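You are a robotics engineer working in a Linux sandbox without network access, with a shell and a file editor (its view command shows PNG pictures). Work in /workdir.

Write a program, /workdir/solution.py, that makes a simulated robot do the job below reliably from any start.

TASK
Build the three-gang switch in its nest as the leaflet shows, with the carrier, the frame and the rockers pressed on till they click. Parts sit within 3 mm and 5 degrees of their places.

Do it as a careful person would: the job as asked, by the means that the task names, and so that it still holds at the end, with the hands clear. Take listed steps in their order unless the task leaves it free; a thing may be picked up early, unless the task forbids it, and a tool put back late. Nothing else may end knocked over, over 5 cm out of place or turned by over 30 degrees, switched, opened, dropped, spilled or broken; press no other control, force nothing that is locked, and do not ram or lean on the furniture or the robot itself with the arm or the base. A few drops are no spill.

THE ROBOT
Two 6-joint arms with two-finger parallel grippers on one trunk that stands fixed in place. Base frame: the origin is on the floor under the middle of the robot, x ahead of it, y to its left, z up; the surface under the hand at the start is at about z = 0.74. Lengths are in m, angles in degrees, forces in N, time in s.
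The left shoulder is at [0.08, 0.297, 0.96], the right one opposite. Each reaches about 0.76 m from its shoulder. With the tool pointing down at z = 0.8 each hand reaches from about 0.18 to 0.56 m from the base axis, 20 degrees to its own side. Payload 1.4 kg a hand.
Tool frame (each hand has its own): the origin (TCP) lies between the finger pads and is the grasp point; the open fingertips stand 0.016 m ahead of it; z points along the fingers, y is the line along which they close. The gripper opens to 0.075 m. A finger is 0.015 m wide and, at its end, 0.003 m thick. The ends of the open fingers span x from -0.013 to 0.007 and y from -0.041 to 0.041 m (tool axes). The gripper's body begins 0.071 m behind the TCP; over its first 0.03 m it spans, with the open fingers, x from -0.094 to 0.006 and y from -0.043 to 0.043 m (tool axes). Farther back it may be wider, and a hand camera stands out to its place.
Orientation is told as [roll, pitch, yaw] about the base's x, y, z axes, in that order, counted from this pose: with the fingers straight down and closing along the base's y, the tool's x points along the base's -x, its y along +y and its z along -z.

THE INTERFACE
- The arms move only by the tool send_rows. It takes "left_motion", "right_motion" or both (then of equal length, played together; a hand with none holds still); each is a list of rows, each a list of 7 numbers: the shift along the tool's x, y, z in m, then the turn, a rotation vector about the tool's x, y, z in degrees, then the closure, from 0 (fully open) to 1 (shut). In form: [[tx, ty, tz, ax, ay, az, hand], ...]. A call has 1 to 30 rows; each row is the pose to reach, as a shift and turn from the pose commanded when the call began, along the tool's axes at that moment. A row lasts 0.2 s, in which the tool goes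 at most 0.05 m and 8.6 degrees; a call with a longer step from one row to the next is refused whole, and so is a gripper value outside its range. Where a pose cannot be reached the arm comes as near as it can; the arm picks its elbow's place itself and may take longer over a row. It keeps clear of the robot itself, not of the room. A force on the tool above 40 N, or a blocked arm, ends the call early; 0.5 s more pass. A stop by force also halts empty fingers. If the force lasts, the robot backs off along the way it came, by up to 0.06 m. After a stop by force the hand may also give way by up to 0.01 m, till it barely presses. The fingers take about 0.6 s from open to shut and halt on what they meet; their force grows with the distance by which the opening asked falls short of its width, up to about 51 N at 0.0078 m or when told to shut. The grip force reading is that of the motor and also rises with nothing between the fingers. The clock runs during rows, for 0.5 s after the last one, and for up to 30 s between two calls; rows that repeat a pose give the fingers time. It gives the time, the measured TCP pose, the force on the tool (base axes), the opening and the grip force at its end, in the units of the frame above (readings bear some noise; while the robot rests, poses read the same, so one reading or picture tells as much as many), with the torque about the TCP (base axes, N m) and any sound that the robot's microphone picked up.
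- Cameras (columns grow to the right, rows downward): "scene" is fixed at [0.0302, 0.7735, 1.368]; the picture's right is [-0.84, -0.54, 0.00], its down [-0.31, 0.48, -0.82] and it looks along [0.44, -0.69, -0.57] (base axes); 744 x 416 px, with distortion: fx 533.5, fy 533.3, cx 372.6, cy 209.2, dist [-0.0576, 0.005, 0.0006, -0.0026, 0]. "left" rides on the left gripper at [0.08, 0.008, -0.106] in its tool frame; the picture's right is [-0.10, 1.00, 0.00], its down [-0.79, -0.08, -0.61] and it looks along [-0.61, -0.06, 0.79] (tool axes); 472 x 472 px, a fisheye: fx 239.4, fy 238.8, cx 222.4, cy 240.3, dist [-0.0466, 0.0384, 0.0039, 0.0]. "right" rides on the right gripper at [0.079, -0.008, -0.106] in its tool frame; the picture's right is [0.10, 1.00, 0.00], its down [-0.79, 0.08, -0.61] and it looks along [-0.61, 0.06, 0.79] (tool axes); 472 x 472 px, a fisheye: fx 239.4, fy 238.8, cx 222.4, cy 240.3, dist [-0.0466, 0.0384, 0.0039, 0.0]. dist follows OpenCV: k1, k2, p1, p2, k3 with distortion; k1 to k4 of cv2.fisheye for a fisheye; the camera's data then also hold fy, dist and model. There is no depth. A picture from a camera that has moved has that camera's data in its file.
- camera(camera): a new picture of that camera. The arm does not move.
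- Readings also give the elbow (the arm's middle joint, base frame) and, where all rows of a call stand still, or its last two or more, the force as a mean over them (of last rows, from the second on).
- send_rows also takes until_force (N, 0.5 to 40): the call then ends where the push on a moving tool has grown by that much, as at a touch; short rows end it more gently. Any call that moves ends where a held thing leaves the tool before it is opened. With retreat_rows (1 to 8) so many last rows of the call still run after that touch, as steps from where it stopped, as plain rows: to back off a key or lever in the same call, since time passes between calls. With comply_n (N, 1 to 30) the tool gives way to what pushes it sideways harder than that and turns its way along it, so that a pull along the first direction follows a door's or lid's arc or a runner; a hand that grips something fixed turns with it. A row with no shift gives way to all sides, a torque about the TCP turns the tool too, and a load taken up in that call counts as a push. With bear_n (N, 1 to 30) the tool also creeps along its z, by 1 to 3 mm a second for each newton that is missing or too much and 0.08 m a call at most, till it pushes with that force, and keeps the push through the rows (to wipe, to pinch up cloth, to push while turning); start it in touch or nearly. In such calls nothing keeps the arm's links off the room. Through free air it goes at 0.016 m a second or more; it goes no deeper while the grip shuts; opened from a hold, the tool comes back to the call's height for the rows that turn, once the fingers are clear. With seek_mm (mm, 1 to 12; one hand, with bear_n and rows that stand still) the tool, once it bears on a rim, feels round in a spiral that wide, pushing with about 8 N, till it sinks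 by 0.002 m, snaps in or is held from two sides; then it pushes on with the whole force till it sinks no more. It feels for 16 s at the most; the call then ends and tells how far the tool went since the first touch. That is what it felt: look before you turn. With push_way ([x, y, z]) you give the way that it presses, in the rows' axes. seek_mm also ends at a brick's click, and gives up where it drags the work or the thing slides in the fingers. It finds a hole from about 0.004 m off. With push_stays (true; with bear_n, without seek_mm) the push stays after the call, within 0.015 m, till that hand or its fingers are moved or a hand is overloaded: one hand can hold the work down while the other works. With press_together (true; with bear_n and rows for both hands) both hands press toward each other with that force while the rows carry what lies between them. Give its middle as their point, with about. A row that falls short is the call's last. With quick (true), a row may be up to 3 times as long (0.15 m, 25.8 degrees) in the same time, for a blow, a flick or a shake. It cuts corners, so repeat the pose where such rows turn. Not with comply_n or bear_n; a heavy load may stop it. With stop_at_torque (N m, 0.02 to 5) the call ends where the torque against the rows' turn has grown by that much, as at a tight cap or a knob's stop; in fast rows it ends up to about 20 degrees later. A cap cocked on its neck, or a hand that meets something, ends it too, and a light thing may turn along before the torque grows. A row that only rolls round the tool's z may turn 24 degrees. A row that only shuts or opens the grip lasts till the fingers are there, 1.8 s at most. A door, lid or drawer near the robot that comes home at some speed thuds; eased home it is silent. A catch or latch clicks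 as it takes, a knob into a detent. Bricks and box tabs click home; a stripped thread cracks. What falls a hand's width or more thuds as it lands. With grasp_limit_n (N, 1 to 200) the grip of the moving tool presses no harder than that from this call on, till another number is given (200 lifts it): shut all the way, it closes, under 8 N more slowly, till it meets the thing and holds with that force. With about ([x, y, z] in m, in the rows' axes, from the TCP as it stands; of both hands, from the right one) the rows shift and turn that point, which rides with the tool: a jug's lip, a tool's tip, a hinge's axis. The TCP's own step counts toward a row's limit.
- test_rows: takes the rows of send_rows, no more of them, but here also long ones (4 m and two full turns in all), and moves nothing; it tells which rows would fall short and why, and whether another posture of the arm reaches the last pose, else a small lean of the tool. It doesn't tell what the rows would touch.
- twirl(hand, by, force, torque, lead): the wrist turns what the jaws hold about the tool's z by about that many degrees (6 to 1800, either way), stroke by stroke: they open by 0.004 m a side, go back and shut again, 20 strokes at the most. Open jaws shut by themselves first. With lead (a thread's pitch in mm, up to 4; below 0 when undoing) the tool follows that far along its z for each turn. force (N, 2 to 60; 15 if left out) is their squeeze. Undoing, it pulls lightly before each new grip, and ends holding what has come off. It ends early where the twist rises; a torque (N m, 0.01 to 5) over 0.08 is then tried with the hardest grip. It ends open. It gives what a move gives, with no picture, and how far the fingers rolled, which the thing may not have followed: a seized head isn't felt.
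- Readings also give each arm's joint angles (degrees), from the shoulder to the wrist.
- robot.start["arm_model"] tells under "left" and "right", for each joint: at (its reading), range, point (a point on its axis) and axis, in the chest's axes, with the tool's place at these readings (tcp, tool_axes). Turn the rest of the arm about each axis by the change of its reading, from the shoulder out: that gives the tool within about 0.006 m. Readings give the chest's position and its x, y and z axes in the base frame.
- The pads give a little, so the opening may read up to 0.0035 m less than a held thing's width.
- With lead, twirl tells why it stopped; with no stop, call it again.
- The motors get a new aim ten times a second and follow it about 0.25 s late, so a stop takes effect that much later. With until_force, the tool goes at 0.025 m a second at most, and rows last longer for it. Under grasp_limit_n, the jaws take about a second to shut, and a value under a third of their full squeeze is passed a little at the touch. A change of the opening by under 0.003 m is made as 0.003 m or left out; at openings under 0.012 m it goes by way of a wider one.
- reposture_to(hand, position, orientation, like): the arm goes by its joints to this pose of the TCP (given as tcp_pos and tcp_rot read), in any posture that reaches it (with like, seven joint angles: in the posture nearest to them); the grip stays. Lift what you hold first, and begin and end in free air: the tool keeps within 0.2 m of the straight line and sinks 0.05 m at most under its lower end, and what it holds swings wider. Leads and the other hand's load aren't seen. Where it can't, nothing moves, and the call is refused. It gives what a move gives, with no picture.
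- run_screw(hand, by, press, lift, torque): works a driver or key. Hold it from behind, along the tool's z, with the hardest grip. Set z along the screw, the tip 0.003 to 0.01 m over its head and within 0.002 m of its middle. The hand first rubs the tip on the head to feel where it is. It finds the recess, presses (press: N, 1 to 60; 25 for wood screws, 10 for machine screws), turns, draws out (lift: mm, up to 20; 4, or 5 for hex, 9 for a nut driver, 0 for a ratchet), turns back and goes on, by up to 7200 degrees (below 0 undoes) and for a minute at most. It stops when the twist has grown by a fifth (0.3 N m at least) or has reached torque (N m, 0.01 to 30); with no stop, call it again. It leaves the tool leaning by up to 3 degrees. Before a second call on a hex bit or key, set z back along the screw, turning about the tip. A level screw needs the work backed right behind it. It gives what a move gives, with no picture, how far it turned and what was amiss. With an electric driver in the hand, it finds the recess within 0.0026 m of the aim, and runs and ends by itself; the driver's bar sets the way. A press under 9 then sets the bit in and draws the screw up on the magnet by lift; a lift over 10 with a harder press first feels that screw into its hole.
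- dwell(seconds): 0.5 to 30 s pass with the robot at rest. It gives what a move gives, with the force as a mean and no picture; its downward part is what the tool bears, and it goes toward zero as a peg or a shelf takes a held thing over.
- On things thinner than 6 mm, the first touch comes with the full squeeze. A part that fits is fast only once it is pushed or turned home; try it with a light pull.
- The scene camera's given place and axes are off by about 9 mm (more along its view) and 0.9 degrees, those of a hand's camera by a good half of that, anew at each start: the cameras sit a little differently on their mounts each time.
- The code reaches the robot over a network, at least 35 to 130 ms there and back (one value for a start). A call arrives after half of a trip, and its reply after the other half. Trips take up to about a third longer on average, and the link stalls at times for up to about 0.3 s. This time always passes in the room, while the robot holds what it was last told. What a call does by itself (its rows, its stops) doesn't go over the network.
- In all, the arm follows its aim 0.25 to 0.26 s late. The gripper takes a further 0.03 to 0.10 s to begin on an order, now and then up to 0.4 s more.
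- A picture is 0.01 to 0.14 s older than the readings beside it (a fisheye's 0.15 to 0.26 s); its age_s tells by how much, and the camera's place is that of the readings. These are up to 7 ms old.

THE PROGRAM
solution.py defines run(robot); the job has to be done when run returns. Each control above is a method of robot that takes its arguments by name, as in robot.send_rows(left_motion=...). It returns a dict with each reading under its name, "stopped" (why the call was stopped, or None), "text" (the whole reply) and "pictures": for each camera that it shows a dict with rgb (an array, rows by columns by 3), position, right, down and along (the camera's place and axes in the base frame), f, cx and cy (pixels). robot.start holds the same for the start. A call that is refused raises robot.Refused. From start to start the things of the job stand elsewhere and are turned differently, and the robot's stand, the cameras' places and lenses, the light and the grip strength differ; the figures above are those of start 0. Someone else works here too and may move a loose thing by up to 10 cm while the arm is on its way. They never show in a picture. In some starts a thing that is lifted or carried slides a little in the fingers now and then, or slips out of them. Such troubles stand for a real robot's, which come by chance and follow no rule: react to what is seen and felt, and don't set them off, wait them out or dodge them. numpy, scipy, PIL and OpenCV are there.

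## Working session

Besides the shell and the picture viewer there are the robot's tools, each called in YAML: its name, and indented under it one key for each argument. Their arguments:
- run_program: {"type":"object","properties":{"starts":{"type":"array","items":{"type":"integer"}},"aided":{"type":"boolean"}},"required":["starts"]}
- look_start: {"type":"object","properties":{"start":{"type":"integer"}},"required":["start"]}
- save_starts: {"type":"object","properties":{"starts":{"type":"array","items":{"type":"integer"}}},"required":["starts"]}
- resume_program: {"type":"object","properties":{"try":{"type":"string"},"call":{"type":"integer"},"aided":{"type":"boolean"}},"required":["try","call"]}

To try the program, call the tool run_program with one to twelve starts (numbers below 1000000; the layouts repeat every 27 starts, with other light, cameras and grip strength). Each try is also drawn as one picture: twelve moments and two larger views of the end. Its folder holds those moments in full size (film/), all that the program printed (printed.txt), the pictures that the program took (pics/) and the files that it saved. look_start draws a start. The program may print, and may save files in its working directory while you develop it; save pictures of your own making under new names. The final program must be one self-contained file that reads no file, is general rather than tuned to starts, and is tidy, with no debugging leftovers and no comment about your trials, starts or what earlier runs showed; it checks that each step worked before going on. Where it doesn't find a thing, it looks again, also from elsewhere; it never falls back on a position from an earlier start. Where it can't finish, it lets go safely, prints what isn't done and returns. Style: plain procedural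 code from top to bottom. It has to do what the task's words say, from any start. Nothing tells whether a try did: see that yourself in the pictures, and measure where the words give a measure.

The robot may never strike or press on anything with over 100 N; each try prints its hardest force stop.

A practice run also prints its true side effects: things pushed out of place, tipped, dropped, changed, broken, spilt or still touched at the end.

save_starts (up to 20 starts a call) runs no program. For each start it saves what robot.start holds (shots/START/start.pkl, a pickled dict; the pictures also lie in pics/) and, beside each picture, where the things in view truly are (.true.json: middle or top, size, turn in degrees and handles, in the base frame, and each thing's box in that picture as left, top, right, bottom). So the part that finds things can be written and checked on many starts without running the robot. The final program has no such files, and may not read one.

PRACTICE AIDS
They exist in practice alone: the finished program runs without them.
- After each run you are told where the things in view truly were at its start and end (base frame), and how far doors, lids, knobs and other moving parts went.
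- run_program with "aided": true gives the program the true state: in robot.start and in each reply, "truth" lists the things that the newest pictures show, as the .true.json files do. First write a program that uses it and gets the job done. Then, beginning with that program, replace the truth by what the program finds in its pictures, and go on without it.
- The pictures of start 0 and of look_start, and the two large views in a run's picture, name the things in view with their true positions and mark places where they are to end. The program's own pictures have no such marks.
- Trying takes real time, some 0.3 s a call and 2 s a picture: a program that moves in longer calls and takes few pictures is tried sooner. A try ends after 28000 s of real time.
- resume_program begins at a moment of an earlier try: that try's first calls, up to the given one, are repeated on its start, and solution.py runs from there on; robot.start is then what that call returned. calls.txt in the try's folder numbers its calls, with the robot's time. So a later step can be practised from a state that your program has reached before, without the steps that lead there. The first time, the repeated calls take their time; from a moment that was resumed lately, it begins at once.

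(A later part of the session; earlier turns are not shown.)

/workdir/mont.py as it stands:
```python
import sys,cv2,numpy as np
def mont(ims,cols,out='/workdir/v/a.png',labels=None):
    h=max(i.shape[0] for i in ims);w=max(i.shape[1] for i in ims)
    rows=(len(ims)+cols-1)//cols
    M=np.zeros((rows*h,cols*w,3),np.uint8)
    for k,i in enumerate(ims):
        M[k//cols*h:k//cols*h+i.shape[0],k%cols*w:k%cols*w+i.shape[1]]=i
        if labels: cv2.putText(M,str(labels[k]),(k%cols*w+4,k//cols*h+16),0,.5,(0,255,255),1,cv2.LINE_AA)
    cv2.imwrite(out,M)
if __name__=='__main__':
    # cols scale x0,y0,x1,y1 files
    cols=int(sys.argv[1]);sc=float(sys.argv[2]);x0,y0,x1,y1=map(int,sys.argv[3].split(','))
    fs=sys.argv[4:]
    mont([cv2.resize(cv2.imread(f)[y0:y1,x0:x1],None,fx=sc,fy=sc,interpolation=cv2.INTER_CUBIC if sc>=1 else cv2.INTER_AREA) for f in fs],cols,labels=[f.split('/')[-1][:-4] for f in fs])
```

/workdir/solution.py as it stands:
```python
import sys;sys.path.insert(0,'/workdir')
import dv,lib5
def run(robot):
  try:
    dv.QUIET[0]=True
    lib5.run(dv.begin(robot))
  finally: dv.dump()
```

```bash
cd /workdir; grep -v ' offer ' runs/064_start448/notes.txt | tail -22 | cut -c1-200; echo; grep -v ' offer ' runs/064_start451/notes.txt | tail -32 | cut -c1-200; echo; grep -v ' offer ' runs/064_start448/notes.txt | grep -E '^(36[0-9]|37[0-9])/' | cut -c1-420; ./ev.sh 064_start445 | grep toggle1; for d in runs/064*; do grep -h 'gap +' $d/notes.txt | awk '{print $3}' | tr '\n' ' '; echo; done
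```

```text
587/186 close rocker 0.88 [0.301, 0.043] up 1.0 [-0.0, 0.002, 0.0]
592/188 rests [0.93, 0.45, 0.7]
592/188 close rocker 0.89 [0.301, 0.044] up 1.0 [-0.002, -0.0, -0.0]
592/188 PLAN rocker 1 2.4 l sk0 way 180 tilt 12 tip [0.0, 0.0, 6.0] 
594/189 pre 0.85 [-0.7 -2.0 -0.1|0.0 0.1 0.1]
597/189 settle 1 [-0.9, 0.4, 0.3] spare 186.9 t 1465
598/189 settle 1 [-0.4, -0.3, 0.2] spare 187.4 t 1466
599/189 off [-0.4, -0.3, 0.2] jump [0.3, 0.1, 0.1] w -1.1
600/190 shut 0.83 [1.0 -0.0 0.1|0.1 -0.0 -0.1]
== held rocker1 call 601 t 1469
604/191 held 0.86 0.83 0.84 [-0.1 0.0 0.2|0.0 0.2 -0.1] 
604/191 nest 0.72
606/191 REPLY heard: snap
607/192 nest 0.77
607/192 miss [1.2 0.2 0.8|-0.2 0.1 -0.0]
609/192 gap +20
611/193 nest 0.74
613/194 nest 0.67
615/195 nest 0.73
615/195 after [0.79, 0.8, 0.49, 0.51, 0.48, 0.25, 0.21] warm 0.02 [-0.0 0.0 0.4|0.0 -0.2 0.5]
615/195 RESULT rocker 1 0.4 1
== done rocker1 call 615 t 1503

704/211 nest 0.71
704/211 after [0.75, 0.73, 0.73, 0.49, 0.31, 0.28, 0.25] warm 0.02 [-0.2 -0.1 0.5|-0.2 0.1 0.1]
704/211 RESULT rocker 2 0.5 1
== done rocker2 call 704 t 1820
706/212 close rocker 0.86 [0.389, -0.039] up 1.0 [-0.004, 0.003, -0.001]
709/213 close rocker 0.86 [0.385, -0.036] up 1.0 [0.002, -0.004, 0.0]
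709/213 PLAN rocker 1 3.2 l sk0 way 0 tilt 21 tip [0.0, 0.0, 7.5] 
712/214 pre 0.88 [0.3 0.7 0.8|-0.0 -0.2 -0.1]
716/214 settle 1 [-0.1, -0.7, -1.2] spare 97.9 t 1858
717/214 settle 1 [-0.2, -0.2, -1.2] spare 97.8 t 1859
718/214 off [-0.2, -0.2, -1.2] jump [-0.9, 0.8, -0.1] w -0.9
719/215 shut 0.82 [0.3 -0.0 -0.9|0.0 -0.0 -0.0]
== held rocker1 call 720 t 1862
723/216 held 0.80 0.79 0.80 [-0.1 -0.0 0.1|0.0 -0.2 -0.0] 
723/216 nest 0.69
727/217 nest 0.77
727/217 miss [-0.4 -0.7 1.6|-0.6 1.2 -0.2]
729/217 gap +20
731/218 nest 0.70
733/219 nest 0.67
735/220 nest 0.69
735/220 after [0.8, 0.8, 0.54, 0.46, 0.47, 0.35, 0.32] warm 0.02 [0.0 0.4 1.2|0.3 0.1 -0.1]
735/220 RESULT rocker 1 1.2 0
737/221 nest 0.74
739/221 REPLY heard: snap
740/221 press 8 [2.0, -0.0, 7.0] [-0.1 2.0 0.6|-0.6 -0.1 0.2] 
743/222 nest 0.69
745/223 nest 0.66
747/224 nest 0.71
747/224 after [0.75, 0.75, 0.49, 0.54, 0.53, 0.25, 0.21] warm 0.02 [0.4 0.2 -0.2|0.6 0.0 -0.4]
747/224 RESULT rocker 1 -0.2 1
== done rocker1 call 747 t 1928

361/121 nest 0.78
363/122 nest 0.80
363/122 after [0.84, 0.81, 0.79, 0.37, 0.28, 0.32, 0.27] warm 0.00 [0.2 -0.1 0.3|-0.1 0.4 0.1]
363/122 RESULT toggle 0 0.3 0
366/123 close toggle 0.70 [0.646, 0.222] up 1.0 [0.003, -0.001, -0.0]
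366/123 PLAN toggle 2 3.9 l sk0 way 180 tilt 27 tip [0.0, 0.0, 21.5] 
368/124 pre 0.82 [-5.4 -1.7 1.1|0.0 -0.1 0.6]
370/124 settle 1 [2.3, 0.3, 11.9] spare 2.7 t 862
371/124 REPLY stopped in row 18 (left hand): the force on the tool passed its limit at 40 N (the readings are from after the stop); the commanded pose is now the measured one
371/124 AT [0.638, 0.205, 0.765] force [8.7, -1.3, -1.2] spare 4.3 rows 18 move
toggle1 520/176 c.76 c.81 [3.2l t21] p.78 w-0.9 s.64 SLID@559/189 n.39 f7 laid@567/191 c.70^0.4 [5.0l t30] p.82 w-0.8 s.60 f16 laid@635/216 c.41^-1.0 [NONE] FOUND0.57@647/220 SURVEY[] c.79^-1.0 [17.7l t-126>] p.84 w-1.2 s.77 laid@696/239 c.77^0.0 [9.9l t54] p.74 w-0.6 s.65 f1 =0.1
+20 +20 +20 +20 +20 +20 +20 +20 +20 +20 +19 +20 +20 +20 +13 +20 +20 +20 +20 
+20 +20 +20 +20 +20 +20 +20 +20 +20 +20 +19 +20 +20 +20 +20 +13 +20 +20 +20 
+20 +20 +20 +20 +20 +20 +20 +20 +20 +20 +19 +20 +20 +20 +20 +20 +20 +20 +20 +16 +20 +20 +20 
+20 +20 +20 +20 +20 +20 +20 +20 +19 +20 +20 +20 +13 +20 +20 +20 +20 
+20 +20 +20 +20 +20 +20 +20 +20 +19 +20 +20 +20 +16 +20 +20 +20 +20 
+20 +20 +20 +20 +20 +20 +20 +20 +20 +16 +20 +20 +19 +20 +20 +20 +20 +20 +20 +13 +20 +20 +20 
+4 +20 +20 +20 +20 +20 +20 +20 +20 +19 +20 +20 +20 +20 +13 +20 +20 +20 +20 
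+20 +20 +20 +20 +20 +20 +20 +20 +20 +20 +19 +20 +20 +20 +16 +20 +20 +20 +20 
```

```bash
cd /workdir; grep -v ' offer ' runs/064_start449/notes.txt | awk -F/ '$1>=500 && $1<=576' | cut -c1-220; cat dv.py; cat sh.py
```

```text
500/167 nest 0.70
500/167 after [0.76, 0.76, 0.76, 0.71, 0.41, 0.35, 0.22] warm 0.01 [-0.5 0.3 0.5|-0.3 -0.2 -0.5]
500/167 RESULT carrier 0 0.5 1
502/168 close toggle 0.66 [0.687, -0.197] up 1.0 [0.003, -0.0, -0.0]
502/168 PLAN toggle 0 6.6 r sk0 way -90 tilt 42 tip [0.0, 0.0, 23.0] 
504/169 pre 0.76 [1.2 -0.6 0.7|0.1 0.0 -2.3]
508/169 settle 1 [-2.7, -1.9, -6.9] spare 4.7 t 1266
509/169 settle 2 [-1.4, 0.0, 1.2] spare 3.8 t 1270
510/169 settle 2 [-1.0, -0.6, -0.1] spare 3.1 t 1271
511/169 off [-1.0, -0.6, -0.1] jump [-0.3, 0.1, -3.0] w -0.7
512/170 shut 0.70 [1.1 0.4 -0.7|-0.1 -0.0 0.1]
512/170 AWRY
516/171 held 0.62 0.41 0.41 [0.1 0.0 0.0|-0.0 0.3 0.0] 
517/171 laid [1.4 -1.0 0.5|0.1 -0.3 0.1]
519/171 gap +20
524/173 rests [0.4, 0.36, 0.31, 0.32, 0.36, 0.54]
524/173 close toggle 0.54 [0.401, -0.079] up -1.0 [0.037, 0.001, -0.0]
529/175 rests [0.37, 0.46, 0.36, 0.38, 0.34, 0.84]
529/175 close toggle 0.80 [0.438, -0.078] up -1.0 [0.004, 0.0, 0.0]
529/175 PLAN toggle 0 17.9 l sk0 way 90 tilt -126 tip [-0.0, 0.0, 18.5] -> [0.33, 0.09] -30 up 0.0
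532/176 pre 0.66 [1.1 -1.0 -1.9|0.1 -0.2 -0.6]
536/176 off [-0.1, 0.2, -0.2] jump [0.2, -0.7, 0.6] w -1.2
537/177 shut 0.67 [-1.3 0.6 2.7|-0.0 0.1 -0.0]
541/178 held 0.64 0.58 0.57 [-0.1 0.2 0.3|0.0 8.4 -0.0] 
542/178 laid [3.0 -0.7 -2.4|-0.8 -0.1 -0.7]
544/178 gap +20
549/180 rests [0.33, 0.48, 0.56, 0.7, 0.82, 0.35]
549/180 close toggle 0.78 [0.341, 0.096] up 0.0 [0.0, -0.002, -0.0]
549/180 PLAN toggle 0 9.8 l sk0 way 90 tilt 54 tip [-0.0, 0.0, 24.5] 
552/181 pre 0.70 [-2.6 -0.0 -3.4|-0.2 1.6 0.1]
556/181 off [1.0, 0.6, -0.1] jump [0.0, 0.0, 0.0] w -1.1
557/182 shut 0.64 [-0.9 -0.1 -0.7|0.1 0.0 -0.1]
561/183 held 0.48 0.39 0.47 [1.3 0.1 -2.1|0.0 11.9 -0.0] 
561/183 nest 0.81
564/184 nest 0.78
564/184 miss [-0.2 -1.5 0.8|-0.2 -0.1 -0.2]
566/184 gap +20
568/185 nest 0.87
570/186 nest 0.74
572/187 nest 0.79
572/187 after [0.78, 0.79, 0.77, 0.32, 0.3, 0.27, 0.19] warm 0.00 [-0.2 -0.2 0.7|-0.5 -0.2 0.1]
572/187 RESULT toggle 0 0.7 0
575/188 close toggle 0.67 [0.672, -0.395] up 1.0 [-0.001, 0.0, -0.0]
575/188 PLAN toggle 2 5.2 r sk0 way 0 tilt 36 tip [0.0, 0.0, 23.0] 
"""development harness: call counting, picture log, notes, checkpoints"""
import builtins,pickle,sys,copy,numpy as np
import lib0
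from lib0 import S,untwist
TRUTH=[None];LOG=[];CHECK={};N=[0];QUIET=[False];NOTES=[]
def r1(v,k=1): return np.round(np.asarray(v,float),k).tolist()
def tw(T):
    v=untwist(T);return '[%.1f %.1f %.1f|%.1f %.1f %.1f]'%(*(v[3:]*1000),*np.degrees(v[:3]))
def note(*a,**k):
    s=' '.join(str(x) for x in a)
    if LOG: LOG[-1].update(k);LOG[-1].setdefault('notes',[]).append(s)
    if s:
        NOTES.append('%d/%d %s'%(N[0],len(LOG)-1,s))
        if not QUIET[0]: print(' ',len(LOG)-1,s)
def sound(): return ' '.join(l for l in S.reply['text'].split('\n') if 'sound' in l.lower() or 'hear' in l.lower() or 'click' in l.lower())+(' STOP '+str(S.reply['stopped']) if S.reply['stopped'] else '')
def force_of(h): return r1(S.reply[h+'_ft_force'],0)
def show_plan(p):
    import lib3 as L
    if not np.isfinite(p.cost): return 'NONE'
    if p.way=='drag': return '%.1f %s DRAG tilt %.0f %s -> %s %.0f'%(p.cost,p.hand[0],L.tilt_of(p.path[0]),r1(L.tilt_of(p.path),0),r1(p.place[:2,3],3),L.yaw_of(p.place))
    G=L.grips_of(p.part.kind).poses[p.grip]
    return '%.1f %s sk%d way %.0f tilt %.0f tip %s %s'%(p.cost,p.hand[0],p.skew,L.yaw_of(G@L.pose(L.DOWN)),L.tilt_of(G),r1(L.apply(G,L.TIP)*1000),'' if p.way=='seat' else '-> %s %.0f up %.1f'%(r1(p.place[:2,3],2),L.yaw_of(p.place),p.place[2,2]))
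for f in(note,tw,r1,sound,force_of,show_plan): setattr(builtins,f.__name__,f)
class Counted:
    def __init__(s,robot): s.r=robot;s.start=robot.start;s.Refused=robot.Refused
    def __getattr__(s,name):
        def call(**k):
            out=getattr(s.r,name)(**k);N[0]+=1
            if name=='camera': TRUTH[0]=out.get('truth')
            if name=='send_rows':
                x=[l for l in out['text'].split('\n') if any(w in l.lower() for w in('sound','hear','click','short','reach','stopped','left the','slip'))]
                if x: note('REPLY',' '.join(x)[:260])
                if out['stopped']:
                    h=[a for a in k if a.endswith('_motion')][0][:-7];T=lib0.reading(h,out)
                    note('AT',r1(T[:3,3],3),'force',out[h+'_ft_force'],'spare %.1f'%(lib0.inverse(h,T)[1]*1000),'rows',len(k[h+'_motion']),sys._getframe(2).f_code.co_name)
            return out
        return call
_prepare=lib0.prepare
def logged(pic,hand,gap):
    p=_prepare(pic,hand,gap);f=sys._getframe(2)
    LOG.append(dict({a:b for a,b in p.items() if a not in('dx','dy')},truth=TRUTH[0],tag=f.f_code.co_name,built=list(S.built),call=N[0]));return p
def state():
    d={k:v for k,v in vars(S).items() if k not in('robot','survey','places','room')}
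    d['in_order']=[{a:b for a,b in p.items() if a not in('dx','dy','balanced','covered')} for p in d.get('in_order',[])]
    d['reply']={k:v for k,v in S.reply.items() if k!='pictures'};return copy.deepcopy(d)
def checkpoint(name):
    CHECK[name]=(N[0],state());NOTES.append('== %s call %d t %.0f'%(name,N[0],S.reply['time_s']))
    if not QUIET[0]: print(NOTES[-1])
builtins.checkpoint=checkpoint
RESTS=[]
def begin(robot):
    lib0.prepare=logged;return Counted(robot)
def resume(robot,d,name=None):
    D=pickle.load(open(f'/workdir/runs/{d}/log.pkl','rb'));S.robot=begin(robot)
    if name is None:
        vars(S).update(dict(loose=[],built=[],fixtures=[],failed=[],droop=dict(left=np.zeros(6),right=np.zeros(6)),held=None,working=None,clicks=0,upset=set(),rests=dict(left=30,right=30)),**D['state']);S.reply=D.get('reply') or D['start'];N[0]=70
    else: N[0],st=D['check'][name];vars(S).update({'detours':0,'searches':0,'doubted':[],**st})
    if 'room' in D: S.places,S.room=D['room']
def dump():
    pickle.dump(dict(log=LOG,rests=RESTS,state=state(),check=CHECK,room=(getattr(S,'places',None),getattr(S,'room',None))),open('log.pkl','wb'));open('notes.txt','w').write('\n'.join(NOTES)+'\n')
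def load(d):
    import glob
    D=pickle.load(open(glob.glob(f'/workdir/runs/{d}*/log.pkl')[0],'rb'));vars(S).update(dict(loose=[],built=[],fixtures=[],failed=[],droop=dict(left=np.zeros(6),right=np.zeros(6)),held=None,working=None,clicks=0,upset=set(),rests=dict(left=30,right=30)),**D['state']);load.D=D;S.detours=0;S.doubted=[]
    if 'room' in D: S.places,S.room=D['room']
    return D['log']
def prep(l): return dict(_prepare(l,l['hand'],l['gap']))
def bgr(p): return np.ascontiguousarray(p['rgb'][...,::-1])
from dv import *
from lib4 import *
from mont import mont
def draw(im,l,m,T,box,sc,col):
    T=inv(l['pose'])@T;eye=inv(T)[:3,3]
    pts=outline(m,eye)[0][~hidden(m.points,eye,m.boxes)]
    for u,v in project(l,apply(T,pts)): cv2.circle(im,(int(((u-box[0]+.5)*sc-.5)*8),int(((v-box[2]+.5)*sc-.5)*8)),5,col,-1,cv2.LINE_AA,3)
def zoom(l,box,sc,over=True):
    x0,x1,y0,y1=box
    im=cv2.resize(bgr(l)[y0:y1,x0:x1],None,fx=sc,fy=sc,interpolation=cv2.INTER_CUBIC if sc>1 else cv2.INTER_AREA);im=(255*(im/255.)**.75).astype(np.uint8)
    if over and 'nest' in l: S.built=l['built'];draw(im,l,nest_model(),l['nest'],box,sc,(255,255,0))
    if over and 'part' in l: draw(im,l,MODELS[l['part'][0]],l['part'][1],box,sc,(255,0,255))
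    return im
if __name__=='__main__':
    # run idx [box] [cols] [overlay] [width]
    a=sys.argv[1:]+[None]*4;L=load(a[0]);idx=eval(a[1]);box=eval(a[2]) if a[2] and a[2]!='-' else (120,330,120,320);cols=int(a[3] or 4)
    mont([zoom(L[k],box,int(a[5] or 1600)/cols/(box[1]-box[0]),a[4]!='0') for k in idx],cols,labels=[f"{k} {L[k]['tag']}" for k in idx])
```

```bash
cd /workdir; cat lib3.py
```

```text
from lib2 import *

# ---------------------------------------------------------------- where the parts go
# seats: in the nest's frame. depth: how far a part sinks once it meets its rim. lead: the outline that meets
# the rim, and its height on the part. press: for a part that clicks, the fingers' opening to press it. All in mm.

FITS = {
    "bar": dict(seats=[(0, 17.95, -10)], depth=9.5, lead=(72, 9, 0.5)),
    "contact": dict(seats=[(x, 0.4, -10) for x in GANGS], depth=9.5, lead=(12, 20.4, 0.5)),
    "terminal": dict(seats=[(x, -17.35, -10) for x in GANGS], depth=9.5, lead=(14, 10, 0.5)),
    "lamp": dict(seats=[(44.45, 0.25, -10)], depth=9.5, lead=(8, 14, 0.5)),
    "carrier": dict(seats=[(0, 0, -4)], depth=4, lead=(104.6, 52.6, 0), press=35),
    "toggle": dict(seats=[(x, 0, -4) for x in GANGS], depth=5.8, lead=(19, 15, 12)),
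    "frame": dict(seats=[(0, 0, 10.2)], depth=3.8, lead=(109.5, 57.5, 0), press=56),
    "rocker": dict(seats=[(x, 0, 15.8) for x in GANGS], depth=6.2, lead=(24.4, 20.4, 0), press=14),
}
# Where a part may be gripped: a box of it, and the axes along which the fingers may close on that.
HOLDS = {
    "bar": [((0, 0, 1.6, 18, 12, 9), "yz"), ((0, 0, 1.6, 18, 72, 9), "x")] + [((x, 0, 1.6, 18, 12, 9), "y") for x in (-30, 30)],
    "contact": [((0, 0, 2, 18, 12, 13), "xy")],
    "terminal": [((0, 0, 1.5, 18, 14, 10), "xy")],
    "lamp": [((0, 0, 0.5, 16.5, 8, 14), "xy")],
    "carrier": [((0, 0, 0, 18, 109, 57), "y")],
    "toggle": [((0, 0, 17.4, 26, 24, 20), "xy")],
    "frame": [((0, 0, 3.4, 9, 118, 71.7), "y")] + [((0, y, 3.4, 9, 91, 12.95), "y") for y in (-29.375, 29.375)]
    + [((x, 0, 3.4, 9, 13.5, 45.8), "x") for x in (-52.25, 52.25)],
    "rocker": [((0, 0, 6, 12, 28.7, 44), "x"), ((0, 0, 0, 12, 29, 44), "y")],
}
# Openings into which the fingertips may hook.
HOOKS = {"carrier": [(x, 0, 12) for x in (-PITCH, PITCH)], "frame": [(x, y, 3.5) for x in (-33, 33) for y in (-10, 10)]}
LARGE = ("carrier", "frame")
UNFIT = {("contact", "y"): 4, ("bar", "x"): 6, ("bar", "z"): np.inf}
TIP, LOWER_TIP = np.array([0, 0, 0.016]), np.array([0.007, 0, 0.016])


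def seat_of(kind, number):
    return shift(*np.array(FITS[kind]["seats"][number]) * MM)


# ---------------------------------------------------------------- room for the hand

@functools.cache
def hand_points():
    """Points all over the shut hand, how they move as it opens, and the room that each should keep."""
    z, share, outside, side = np.meshgrid(np.r_[16:-4:-2.5, -4:-63:-6], np.linspace(0, 1, 5), (0, 1), (-1, 1))
    back, thick = np.interp(-z, [-16, 6, 51], [-8, -26, -97]), np.interp(-z, [-16, 6, 45], [3, 6.5, 22])
    fingers = np.stack([7 + share * (back - 7), side * outside * (thick + share * (3 - thick)), z], -1).reshape(-1, 3)
    body = list(itertools.product((-97, -45, 7), (-43, 0, 43), (-60, -100)))
    points = np.vstack([fingers * MM, np.array(body) * MM, CAMERA_BOX])
    ways = np.zeros_like(points)
    ways[:side.size, 1] = side.ravel() / 2
    return points, ways, np.clip(0.06 * (TIP[2] - points[:, 2]) - 0.5 * MM, 0, 2.5 * MM)


def clearance(poses, gaps, things):
    """For each tool pose, the least distance of the hand from the things, each a pose and its boxes."""
    points, ways, keep = hand_points()
    points = (points + ways * np.reshape(gaps, (-1, 1, 1))) @ poses[:, :3, :3].swapaxes(1, 2) + poses[:, None, :3, 3]
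    distance = np.full(points.shape[:2], 0.02)
    low = np.nonzero(points[..., 2] < TABLE + 0.07)
    for T, boxes in things:
        local = apply(inv(T), points[low])
        near = ((local > boxes.min((0, 1)) - 0.01) & (local < boxes.max((0, 1)) + 0.01)).all(1)
        at, local = (low[0][near], low[1][near]), local[near, None]
        distance[at] = np.minimum(distance[at], np.maximum(boxes[:, 0] - local, local - boxes[:, 1]).max(2).min(1))
    return (distance - keep).min(1)


def headroom(poses, gaps):
    """For each tool pose, the height of the hand's lowest point above the table."""
    points = np.vstack([np.array([(7, 3, 16), (-8, 3, 16), (-99, 24, -49)]) * MM, CAMERA_BOX])
    points[:, 1] = np.abs(points[:, 1])
    up = poses[..., 2, :3] * [1, 0, 1] - np.abs(poses[..., 2, :3]) * [0, 1, 0]
    return (up @ points.T).min(-1) + up[..., 1] * gaps / 2 + poses[..., 2, 3] - TABLE


def assembly(nest):
    return [(nest, NEST_BOXES)] + [(nest @ seat_of(kind, number), HULLS[kind]) for kind, number in S.built]


def without(parts, part):
    return [other for other in parts if other is not part]


def obstacles(part=None):
    return assembly(S.nest) + [(other.pose, HULLS[other.kind]) for other in without(S.loose + S.fixtures, part)]


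def strain(hand, poses):
    """How awkward the tool poses are for the arm; endless where it does not reach."""
    q, spare = inverse(hand, poses)
    margin = np.degrees(np.minimum(q - JOINT_LOW, JOINT_HIGH - q)).min(-1)
    room = body_room(poses)
    cost = 4 * MM / np.maximum(spare - 3 * MM, MM) + 3 / (np.abs(margin) + 2) + 4 * np.maximum(0, 1 - room / 0.018)
    return np.where((spare > 5 * MM) & (margin > 0) & (room > -5 * MM), cost, np.inf)


def tilt_of(poses):
    return np.degrees(np.arctan2(-poses[..., 2, 0], -poses[..., 2, 2]))


# ---------------------------------------------------------------- grips

@functools.cache
def grips_of(kind):
    """Tool poses in the part's frame, the widths that they grip, how poor a hold each gives, and how unfit for seating it is."""
    tools = np.array([aimed((0, 0, 0), 0, pitch) @ shift(*-TIP) for pitch in range(-177, 180, 3)])
    found = []
    for box, axes in HOLDS[kind]:
        low, high = spans([box])[0]
        for axis, flip in itertools.product(axes, FLIPS):
            face = shift(*(low + high) / 2) @ {"x": turn("z", 90), "y": np.eye(4), "z": turn("x", 90)}[axis] @ flip
            long, wide, tall = np.abs(face[:3, :3].T @ (high - low))
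            spots = np.mgrid[(MM - long) / 2:long / 2:MM, 0:1, (MM - tall) / 2:tall / 2:MM].reshape(3, -1).T
            along = np.linspace(-1, 1, 7 + 2 * int(long / 0.025)) * (long / 2 + 2 * MM)
            for u, v in itertools.product(along, np.arange(tall / 2 - 1.5 * MM, -tall / 2 - 4 * MM, -1.5 * MM)):
                x, _, behind = np.moveaxis((spots - (u, 0, v)) @ tools[:, :3, :3] * [1, 1, -1], -1, 0)
                touched = (behind > 0) & (behind < 0.025) & (x < 7 * MM) & (x > -7 * MM - 0.8 * behind)
                area = touched.sum(1) + 1e-9
                deep, middle = (touched * behind).sum(1) / area, apply(face, touched @ spots / area[:, None])
                cost = (45 / np.minimum(area, 110) + 2.5 * MM / np.clip(deep, MM, 4 * MM) + deep / 0.02
                        + norm(middle[:, :2], axis=1) / 0.03 + 4 * (wide > OPEN - 0.01))
                unfit = UNFIT.get((kind, axis), 0) + (middle[:, :2] @ face[:2, 0] / 0.01) ** 2
                good = (area > 22) & (deep > 1.5 * MM)
                found.append((face @ shift(u, 0, v) @ tools[good], np.full(good.sum(), wide), cost[good], unfit[good]))
    poses, widths, costs, unfit = (np.concatenate(column) for column in zip(*found))
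    return SimpleNamespace(poses=poses, widths=widths, costs=costs, unfit=unfit)


def tightness(room):
    return np.where(room > 0.5 * MM, (1.5 * MM / np.maximum(room, 0.5 * MM)) ** 2, np.inf)


def cheapest(costs, extra):
    """The least cost, with what extra adds to it for some indices, and its index."""
    order, best = np.argsort(costs), (np.inf, None)
    for first in range(0, min(np.isfinite(costs).sum(), 6000), 150):
        batch = order[first:first + 150]
        if costs[batch[0]] + 0.1 > best[0]:
            break
        totals = costs[batch] + extra(batch)
        best = min(best, (totals.min(), batch[totals.argmin()]), key=lambda found: found[0])
    return best


def opening(widths, skew=0):
    return np.minimum(widths + 0.011 + 0.03 * abs(np.sin(np.radians(skew))), OPEN)


def lying_costs(kind, T):
    """For each grip, how near the hand comes to the table with the part at T."""
    grips = grips_of(kind)
    return tightness(headroom(T @ grips.poses, opening(grips.widths)))


def skewed(part, skew):
    """The part's pose once fingers that close askew have turned it."""
    centre = centre_of(part.kind, part.pose)
    return shift(*centre) @ turn("z", skew) @ shift(*-centre) @ part.pose


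def taking(hand, part, skew=0):
    """The costs of all grips on a loose part: those quickly known, and a function for the rest."""
    grips, T = grips_of(part.kind), skewed(part, skew)
    tools, things = T @ grips.poses, obstacles(part) + [(part.pose, HULLS[part.kind])]

    def extra(some):
        gaps = opening(grips.widths[some], skew)
        room = np.minimum(clearance(tools[some], gaps, things), clearance(shift(z=0.012) @ tools[some], gaps, things))
        shut, low = (clearance(shift(z=z) @ tools[some], grips.widths[some] + 0.004, [(T, HULLS[part.kind])]) for z in (0, -5 * MM))
        return tightness(room) + np.where(shut > 0, np.maximum(0, -low / MM), np.inf)

    steep = np.maximum(0, np.abs(tilt_of(tools) - 10) - 25) / 25
    stretched = np.maximum(0, 10 * MM - inverse(hand, tools)[1]) / (2 * MM)
    straddles = norm((tools[:, :3, 3] + tools[:, :3, 2] * 0.012 - centre_of(part.kind, T))[:, :2], axis=1) * abs(skew) < 0.25
    level = np.where((np.abs(tools[:, 2, 1]) < 0.5) & straddles & (grips.widths < OPEN - 0.01 * bool(skew)), 0, np.inf)
    failed = sum(1.5 * ((grips.poses[:, :3, :3] * plan_grip[:3, :3]).sum((1, 2)) > 2.93)
                 for plan_hand, kind, plan_grip in S.failed if (plan_hand, kind) == (hand, part.kind))
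    awkward = strain(hand, tools) + steep + stretched + abs(skew) / 10
    return grips.costs + lying_costs(part.kind, T) + awkward + level + failed, extra


def seating(hand, kind, seat):
    """The same for putting the part on its seat."""
    grips = grips_of(kind)
    tools = seat @ shift(z=0.35 * FITS[kind]["depth"] * MM) @ grips.poses
    things, tilts = obstacles(), tilt_of(tools)
    # The bar is hard to place along its length when the camera looks at it nearly end on.
    slanted = ((tilts - 12) / 17) ** 2 + (kind == "bar") * np.clip(0.7 * (tilts - 25), 0, 4)
    costs = 2 * strain(hand, tools) + slanted + tightness(headroom(tools, grips.widths))
    return costs + grips.unfit, lambda some: tightness(np.minimum(clearance(tools[some], grips.widths[some] - 0.002, things),
                                                                  clearance(tools[some], grips.widths[some] + 0.005, things)))


# ---------------------------------------------------------------- plans
# A plan names a part, a hand and its way: to the "seat", to a place on the "mat", there "off" another thing, or a "drag" nearer.

NO_PLAN = SimpleNamespace(cost=np.inf)
SKEWS = (0, 8, -8, 15, -15, 21, -21, 28, -28, 36, -36)


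def better(*plans):
    return min(plans, key=lambda plan: plan.cost)


def direct_plan(part, number):
    """The best way to put the part on its seat with one grip."""
    best = NO_PLAN
    for skew, hand in itertools.product(SKEWS, HANDS):
        if best.cost < 3 + abs(skew) / 10:
            break
        first, first_extra = taking(hand, part, skew)
        for flip in FLIPS if first.min() < best.cost else ():
            seat = seat_of(part.kind, number) @ flip
            then, then_extra = seating(hand, part.kind, S.nest @ seat)
            cost, grip = cheapest(np.where(first + then < best.cost, first + then, np.inf),
                                  lambda some: first_extra(some) + then_extra(some))
            best = better(best, SimpleNamespace(cost=cost, part=part, hand=hand, grip=grip, skew=skew, seat=seat, way="seat"))
    return best


def resting_costs(kind, rest):
    """For each grip, how well the hand can use it on the part when that lies like this."""
    level = np.abs((rest @ grips_of(kind).poses)[:, 2, 1]) < 0.5
    return np.where(level, lying_costs(kind, shift(z=TABLE) @ rest), np.inf)


@functools.cache
def layings(kind, index):
    """The slants, as poses in the part's frame, from which it falls into this way of lying; each with the costs of all grips."""
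    rest, slants = rests_of(kind)[index], [(0, np.eye(4))]
    points = apply(rest, corners(HULLS[kind]).reshape(-1, 3))
    weight, foot = centre_of(kind, rest), points[points[:, 2] < 0.1 * MM]
    for (axis, across), side in itertools.product((("x", 1), ("y", 0)), (-1, 1)) if kind not in LARGE + ("toggle",) else ():
        tipping = np.degrees(np.arctan2(np.abs(foot[:, across] - weight[across]).min(), weight[2]))
        slant = turn(axis, side * min(0.55 * tipping, 30))
        slants.append((0.7, inv(rest) @ shift(z=-apply(slant, points)[:, 2].min()) @ slant @ rest))
    found = []
    for (cost, slant), flip in itertools.product(slants, FLIPS[:1 + (index > 0)]):
        T = rest @ slant @ flip
        steep = np.maximum(0, np.abs(tilt_of(T @ grips_of(kind).poses) - 10) - 30) / 15
        found.append((slant @ flip, cost + steep ** 2 + resting_costs(kind, T) / 2 + 9 * (kind == "toggle" and index == 0)))
    return found


def next_grips(kind, number, now):
    """For this way of lying and the more upright ones, each hand's best grip to go on: to the seat, or more upright still."""
    found, rests = {}, rests_of(kind)
    for index, rest in sorted(enumerate(rests), key=lambda entry: -entry[1][2, 2]):
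        if rest is now or rest[2, 2] > now[2, 2] + 0.1:
            usable = grips_of(kind).costs + resting_costs(kind, rest)
            rightings = [usable + costs + 5 + min(options)[0] for other, options in found.items()
                         if rests[other][2, 2] > rest[2, 2] + 0.1 for _, costs in layings(kind, other)]
            found[index] = []
            for hand in HANDS:
                seatings = [seating(hand, kind, S.nest @ seat_of(kind, number) @ flip) for flip in FLIPS]
                options = [cheapest(costs + usable, extra) for costs, extra in seatings] + [(c.min(), c.argmin()) for c in rightings]
                cost, grip = min(options, key=lambda option: option[0])
                found[index].append((cost, hand, grip))
    return found


def distances(T, boxes, points):
    """How far each point is from the boxes at the pose T."""
    local = apply(inv(T), points)[:, None]
    return norm(np.maximum(0, np.maximum(boxes[:, 0] - local, local - boxes[:, 1])), axis=2).min(1)


def free_places(part, rest):
    """Poses on free mat, and what each costs for its lack of room and its distance from the nest."""
    spots, room = S.places[::10, ::10].reshape(-1, 3) * [1, 1, 0] + [0, 0, TABLE], S.room[::10, ::10].ravel()
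    for T, boxes in obstacles(part):
        room = np.minimum(room, distances(T, boxes, spots + [0, 0, 0.01]))
    room = room - norm(size_of(part.kind)) / 2
    good = (room > 0.015) & (spots[:, 0] > 0.3) & (spots[:, 0] < 0.6) & (np.abs(spots[:, 1]) < 0.48)
    centred = shift(*-centre_of(part.kind, rest)[:2]) @ rest
    places = np.tile([turn("z", yaw) @ centred for yaw in range(0, 360, 15)], (good.sum(), 1, 1))
    places[:, :3, 3] += np.repeat(spots[good], 24, axis=0)
    return places, np.repeat(0.02 / np.minimum(room, 0.05)[good] + norm(spots - S.nest[:3, 3], axis=1)[good], 24)


def place_for(part, rest, users):
    """The cheapest free place at which all these hands, tool poses and widths can be used: its cost and pose."""
    places, costs = free_places(part, rest)
    things = obstacles(part)
    for hand, tool, _ in users:
        costs = costs + strain(hand, places @ tool) + 0.004 / np.maximum(inverse(hand, places @ tool)[1], MM)
    cost, index = cheapest(costs, lambda some: sum(
        tightness(clearance(places[some] @ tool, opening(wide), things) / 4) for _, tool, wide in users))
    return cost, None if index is None else places[index]


def staging_plan(part, number, way="mat"):
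    """The best way to lay the part down so that it can go on from there."""
    best, kind, now, grips = NO_PLAN, part.kind, rest_of(part), grips_of(part.kind)
    choices = []
    for index, options in next_grips(kind, number, now).items():
        rest = rests_of(kind)[index]
        choices += [(cost + costs + 3 * (rest is not now), rest, slant, (hand, grips.poses[grip], grips.widths[grip]))
                    for cost, hand, grip in options if np.isfinite(cost)
                    for slant, costs in layings(kind, index)[:1 + (index > 0) if rest is now else None]]
    for skew, hand in itertools.product(SKEWS, HANDS):
        first, first_extra = taking(hand, part, skew)
        for then, rest, slant, next_user in sorted(choices, key=lambda choice: (first + choice[0]).min()):
            cost, grip = cheapest(np.where(first + then + 1.3 < best.cost, first + then, np.inf), first_extra)
            if cost + 1.3 < best.cost:
                more, place = place_for(part, rest, [(hand, slant @ grips.poses[grip], grips.widths[grip]), next_user])
                if cost + more < best.cost:
                    best = SimpleNamespace(cost=cost + more, part=part, hand=hand, grip=grip, skew=skew, place=place @ slant, way=way)
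    return best


def dragged(T, hook, pull):
    """The poses through which a flat part slides when a point of it is pulled along."""
    poses = [T]
    for _ in range(7):
        at = apply(poses[-1], hook)
        lever = (at - poses[-1][:3, 3])[:2]
        spin = (lever[0] * pull[1] - lever[1] * pull[0]) / 7 / (0.04 ** 2 + lever @ lever)
        poses.append(shift(*at + pull / 7) @ turn("z", np.degrees(spin)) @ shift(*-at) @ poses[-1])
    return poses


def drag_plan(part, number):
    """The best way to pull a far part nearer with the fingertips in one of its openings; they get steeper as they come."""
    best, things, hand = NO_PLAN, obstacles(part), min(HANDS, key=lambda hand: norm(part.pose[:3, 3] - arm_base(hand)))
    rim = MODELS[part.kind].points[::5]
    for hook, veer in itertools.product(np.array(HOOKS.get(part.kind, ())) * MM, range(-60, 61, 15)):
        at = apply(part.pose, hook)
        out = at - arm_base(hand)
        if norm(out[:2]) < 0.52 or part.pose[2, 2] < 0.998:
            continue
        heading = np.degrees(np.arctan2(out[1], out[0]))
        pull = apply(turn("z", heading + veer), [-0.075, 0, 0])
        tools = np.array([aimed(at + pull * share, heading, tilt) @ shift(*-LOWER_TIP)
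                          for share in np.linspace(0, 1, 7) for tilt in range(21, 58, 2)])
        costs = strain(hand, tools) + tightness(headroom(tools, 0)) + tightness(clearance(tools, 0, things) / 2) + tilt_of(tools) / 50
        costs, places = costs.reshape(7, -1), dragged(part.pose, hook, pull)
        swept = np.vstack([apply(T, rim) for T in places[1:]])
        cost = costs.min(1).max() + abs(veer) / 120 + sum(0.7 * inside(apply(inv(T), swept), boxes, margin).any()
                                                          for T, boxes in things for margin in (0, 0.004, 0.01))
        path = inv(part.pose) @ tools.reshape(7, -1, 4, 4)[range(7), costs.argmin(1)]
        best = better(best, SimpleNamespace(cost=cost, part=part, hand=hand, path=path, gap=0, place=places[-1], way="drag"))
    if np.isfinite(best.cost):
        now, part.pose = part.pose, best.place
        best.cost, part.pose = best.cost + min(direct_plan(part, number).cost, 8), now
    return best


def fetch_plan(part):
    """The best way to draw a part that offers no proper grip to a handier place, caught anyhow between the fingers."""
    best, things, centre = NO_PLAN, obstacles(part), centre_of(part.kind, part.pose)
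    points = apply(part.pose, MODELS[part.kind].points)
    for hand, heading in itertools.product(HANDS, range(-90, 91, 6)):
        ground = shift(*centre[:2], TABLE) @ turn("z", heading)
        along, across, _ = apply(inv(ground), points).T
        middle, gap = (across.max() + across.min()) / 2, np.ptp(across) + 0.014
        tilts, shorts = np.mgrid[0:58:3, 0:-along.min() / MM:2].reshape(2, -1)
        tools = np.array([ground @ aimed(((tilt / 10 - short) * MM, middle, (3 + tilt / 10) * MM), 0, tilt) @ shift(*-TIP)
                          for tilt, short in zip(tilts, shorts)])
        tools[:, 2, 3] += np.maximum(0, 2.5 * MM - headroom(tools, gap))
        costs = strain(hand, tools) + tightness(clearance(tools, gap, things)) + gap / 0.005 + shorts / 3
        tool = tools[costs.argmin()]
        for way in range(0, 360, 30) if np.isfinite(costs.min()) and gap < OPEN else ():
            pull = apply(turn("z", way), [0.1, 0, 0])
            path = np.array([shift(*pull * share) @ tool for share in np.linspace(0, 1, 8)])
            swept = np.vstack([points[::5] + pull * share for share in np.linspace(0.1, 1, 10)])
            cost = (costs.min() + strain(hand, path[-1]) + abs(norm((centre + pull - arm_base(hand))[:2]) - 0.42) / 0.05
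                    + 12 * (clearance(path, gap, things).min() < 0)
                    + sum(inside(apply(inv(T), swept), boxes, margin).any() for T, boxes in things for margin in (0, 0.01, 0.02)))
            best = better(best, SimpleNamespace(cost=cost, part=part, hand=hand, path=inv(part.pose) @ path,
                                                gap=gap, place=shift(*pull) @ part.pose, way="drag"))
    return best


def plan_for(part, number):
    direct = direct_plan(part, number)
    if direct.cost < 6:
        return direct
    detour = better(drag_plan(part, number), staging_plan(part, number))
    plan = detour if detour.cost + 2.5 * S.detours < direct.cost else direct
    return plan if np.isfinite(plan.cost) else fetch_plan(part)
```

```bash
cd /workdir; python build.py; grep -nE 'note\(|checkpoint|r1\(|tw\(|truth|pickle|open\(|# dev' final.py; python -m py_compile final.py && cp final.py solution.py; for k in 0 1 2 3 4 5; do cp lib$k.py bak/lib${k}_065.py; done; cp final.py bak/final_065.py; diff bak/final_059.py final.py; head -30 final.py
```

```text
undefined set()
2303 lines; longest 138
253a254,257
> def at_full_reach(hand, T):
>     return inverse(hand, T)[1] < 0.013
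> 
> 
260c264
<     stretched = inverse(hand, T)[1] < 0.013
---
>     stretched = at_full_reach(hand, T)
1225c1229
< UNFIT = {("contact", "y"): 4, ("bar", "x"): 2, ("bar", "z"): np.inf}
---
> UNFIT = {("contact", "y"): 4, ("bar", "x"): 6, ("bar", "z"): np.inf}
1380,1381c1384,1387
<     things = obstacles()
<     costs = 2 * strain(hand, tools) + ((tilt_of(tools) - 12) / 17) ** 2 + tightness(headroom(tools, grips.widths))
---
>     things, tilts = obstacles(), tilt_of(tools)
>     # The bar is hard to place along its length when the camera looks at it nearly end on.
>     slanted = ((tilts - 12) / 17) ** 2 + (kind == "bar") * np.clip(0.7 * (tilts - 25), 0, 4)
>     costs = 2 * strain(hand, tools) + slanted + tightness(headroom(tools, grips.widths))
1547c1553
<         across = apply(inv(ground), points)[:, 1]
---
>         along, across, _ = apply(inv(ground), points).T
1549,1551c1555,1559
<         tools = np.array([ground @ aimed((tilt / 10 * MM, middle, (3 + tilt / 10) * MM), 0, tilt) @ shift(*-TIP)
<                           for tilt in range(0, 58, 3)])
<         costs = strain(hand, tools) + tightness(headroom(tools, gap)) + tightness(clearance(tools, gap, things)) + gap / 0.005
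---
>         tilts, shorts = np.mgrid[0:58:3, 0:-along.min() / MM:2].reshape(2, -1)
>         tools = np.array([ground @ aimed(((tilt / 10 - short) * MM, middle, (3 + tilt / 10) * MM), 0, tilt) @ shift(*-TIP)
>                           for tilt, short in zip(tilts, shorts)])
>         tools[:, 2, 3] += np.maximum(0, 2.5 * MM - headroom(tools, gap))
>         costs = strain(hand, tools) + tightness(clearance(tools, gap, things)) + gap / 0.005 + shorts / 3
1678c1686
<     """The first of the openings that leaves the hand room at this pose, else the one that leaves most."""
---
>     """The first of the openings that leaves the hand room at this pose, or about as much as any of them does."""
1681c1689,1690
<     return gaps[np.argmax(np.minimum(np.minimum(clearance(tools, gaps, things), headroom(tools, gaps)), 2.5 * MM))]
---
>     room = np.minimum(clearance(tools, gaps, things), headroom(tools, gaps))
>     return gaps[np.argmax(room >= min(room.max() - 0.4 * MM, 2.5 * MM))]
1720c1729
<     if settle(hand, above_it, (2 * MM, 2 * MM, 4 * MM), plan.gap, plan.gap, np.zeros(3)):
---
>     if reachable(hand, tool, 4 * MM) and settle(hand, above_it, (2 * MM, 2 * MM, 4 * MM), plan.gap, plan.gap, np.zeros(3)):
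1755a1765,1767
>     # At full reach the arm may spring upwards and a part that gets away is lost: take a deeper hold, and keep any hold.
>     far = at_full_reach(hand, goal)
>     goal = shift(z=-np.clip(headroom(goal, gap) - 8 * MM, 0, 3 * MM * far)) @ goal
1762c1774,1775
<         if width(hand) > 2 * MM if plan.way == "off" else -3.8 * MM < width(hand) - wide < (0.03 if skew else 1.5 * MM):
---
>         as_planned = -3.8 * MM < width(hand) - wide < (0.03 if skew else 1.5 * MM)
>         if as_planned or width(hand) > 2 * MM and (far or plan.way == "off"):
1764a1778
>             S.held.awry = not as_planned or far and apply(inv(S.held.pose) - grip, LOWER_TIP)[2] < -4.5 * MM
1814c1828,1829
<     play(hand, [S.command[hand]] * 3, roomy_gap(tool, S.held.width + np.array([20, 16, 13, 11, 9, 7.5, 6]) * MM, obstacles()))
---
>     gaps = S.held.width + np.array([20, 16, 13, 11, 9, 7.5, 6]) * MM
>     play(hand, [S.command[hand]] * 3, roomy_gap(shift(z=2 * MM) @ tool, gaps, obstacles()))
1886a1902,1909
> def shove_along(hand, T):
>     """Push the held bar to and fro about the pose T, so that an end which has stayed on the rim drops in."""
>     tool, way, at = T @ inv(S.held.pose), T[:3, 0], T[:3, 3]
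>     stages = [(3, shift(*3 * MM * share * way) @ tool, 3 * (share * way + DOWNWARD), at)
>               for share in (0, 1, 1, -1, -1, 0.6, -0.6, 0)]
>     stroke(hand, stages + [(4, shift(z=-2 * MM) @ tool, 4 * DOWNWARD, at)])
> 
> 
1917a1941,1942
>             if kind == "bar":
>                 shove_along(hand, aim @ shift(*-miss[:2, 3], max(miss[2, 3], 0)))
2239c2264
<             if put_on(plan.hand, plan.seat):
---
>             if not S.held.awry and put_on(plan.hand, plan.seat):
"""Builds the three-gang switch in its nest.

The hand cameras and arms are first calibrated on the fingers and on the nest, and the table is surveyed. Each part is
then gripped, landed on the rim of its seat, worked in under a light push, pressed till it clicks where it has a catch,
and checked by sight. A part that is lost, toppled or out of reach is looked for and laid ready anew.
"""
import functools
import itertools
from types import SimpleNamespace

import cv2
import numpy as np
from numpy.linalg import inv, norm
from scipy.optimize import least_squares
from scipy.spatial import ConvexHull
from scipy.spatial.transform import Rotation

MM = 0.001
TABLE = 0.74
HANDS = ("left", "right")
SIDE = {"left": 1, "right": -1}
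DOWN = np.diag([-1.0, 1.0, -1.0])
OPEN = 0.075

# What the program has found out so far; run() fills it.
S = SimpleNamespace()


# ---------------------------------------------------------------- poses
```

```bash
cd /workdir; cmp final.py solution.py
```

```text
(no output)
```

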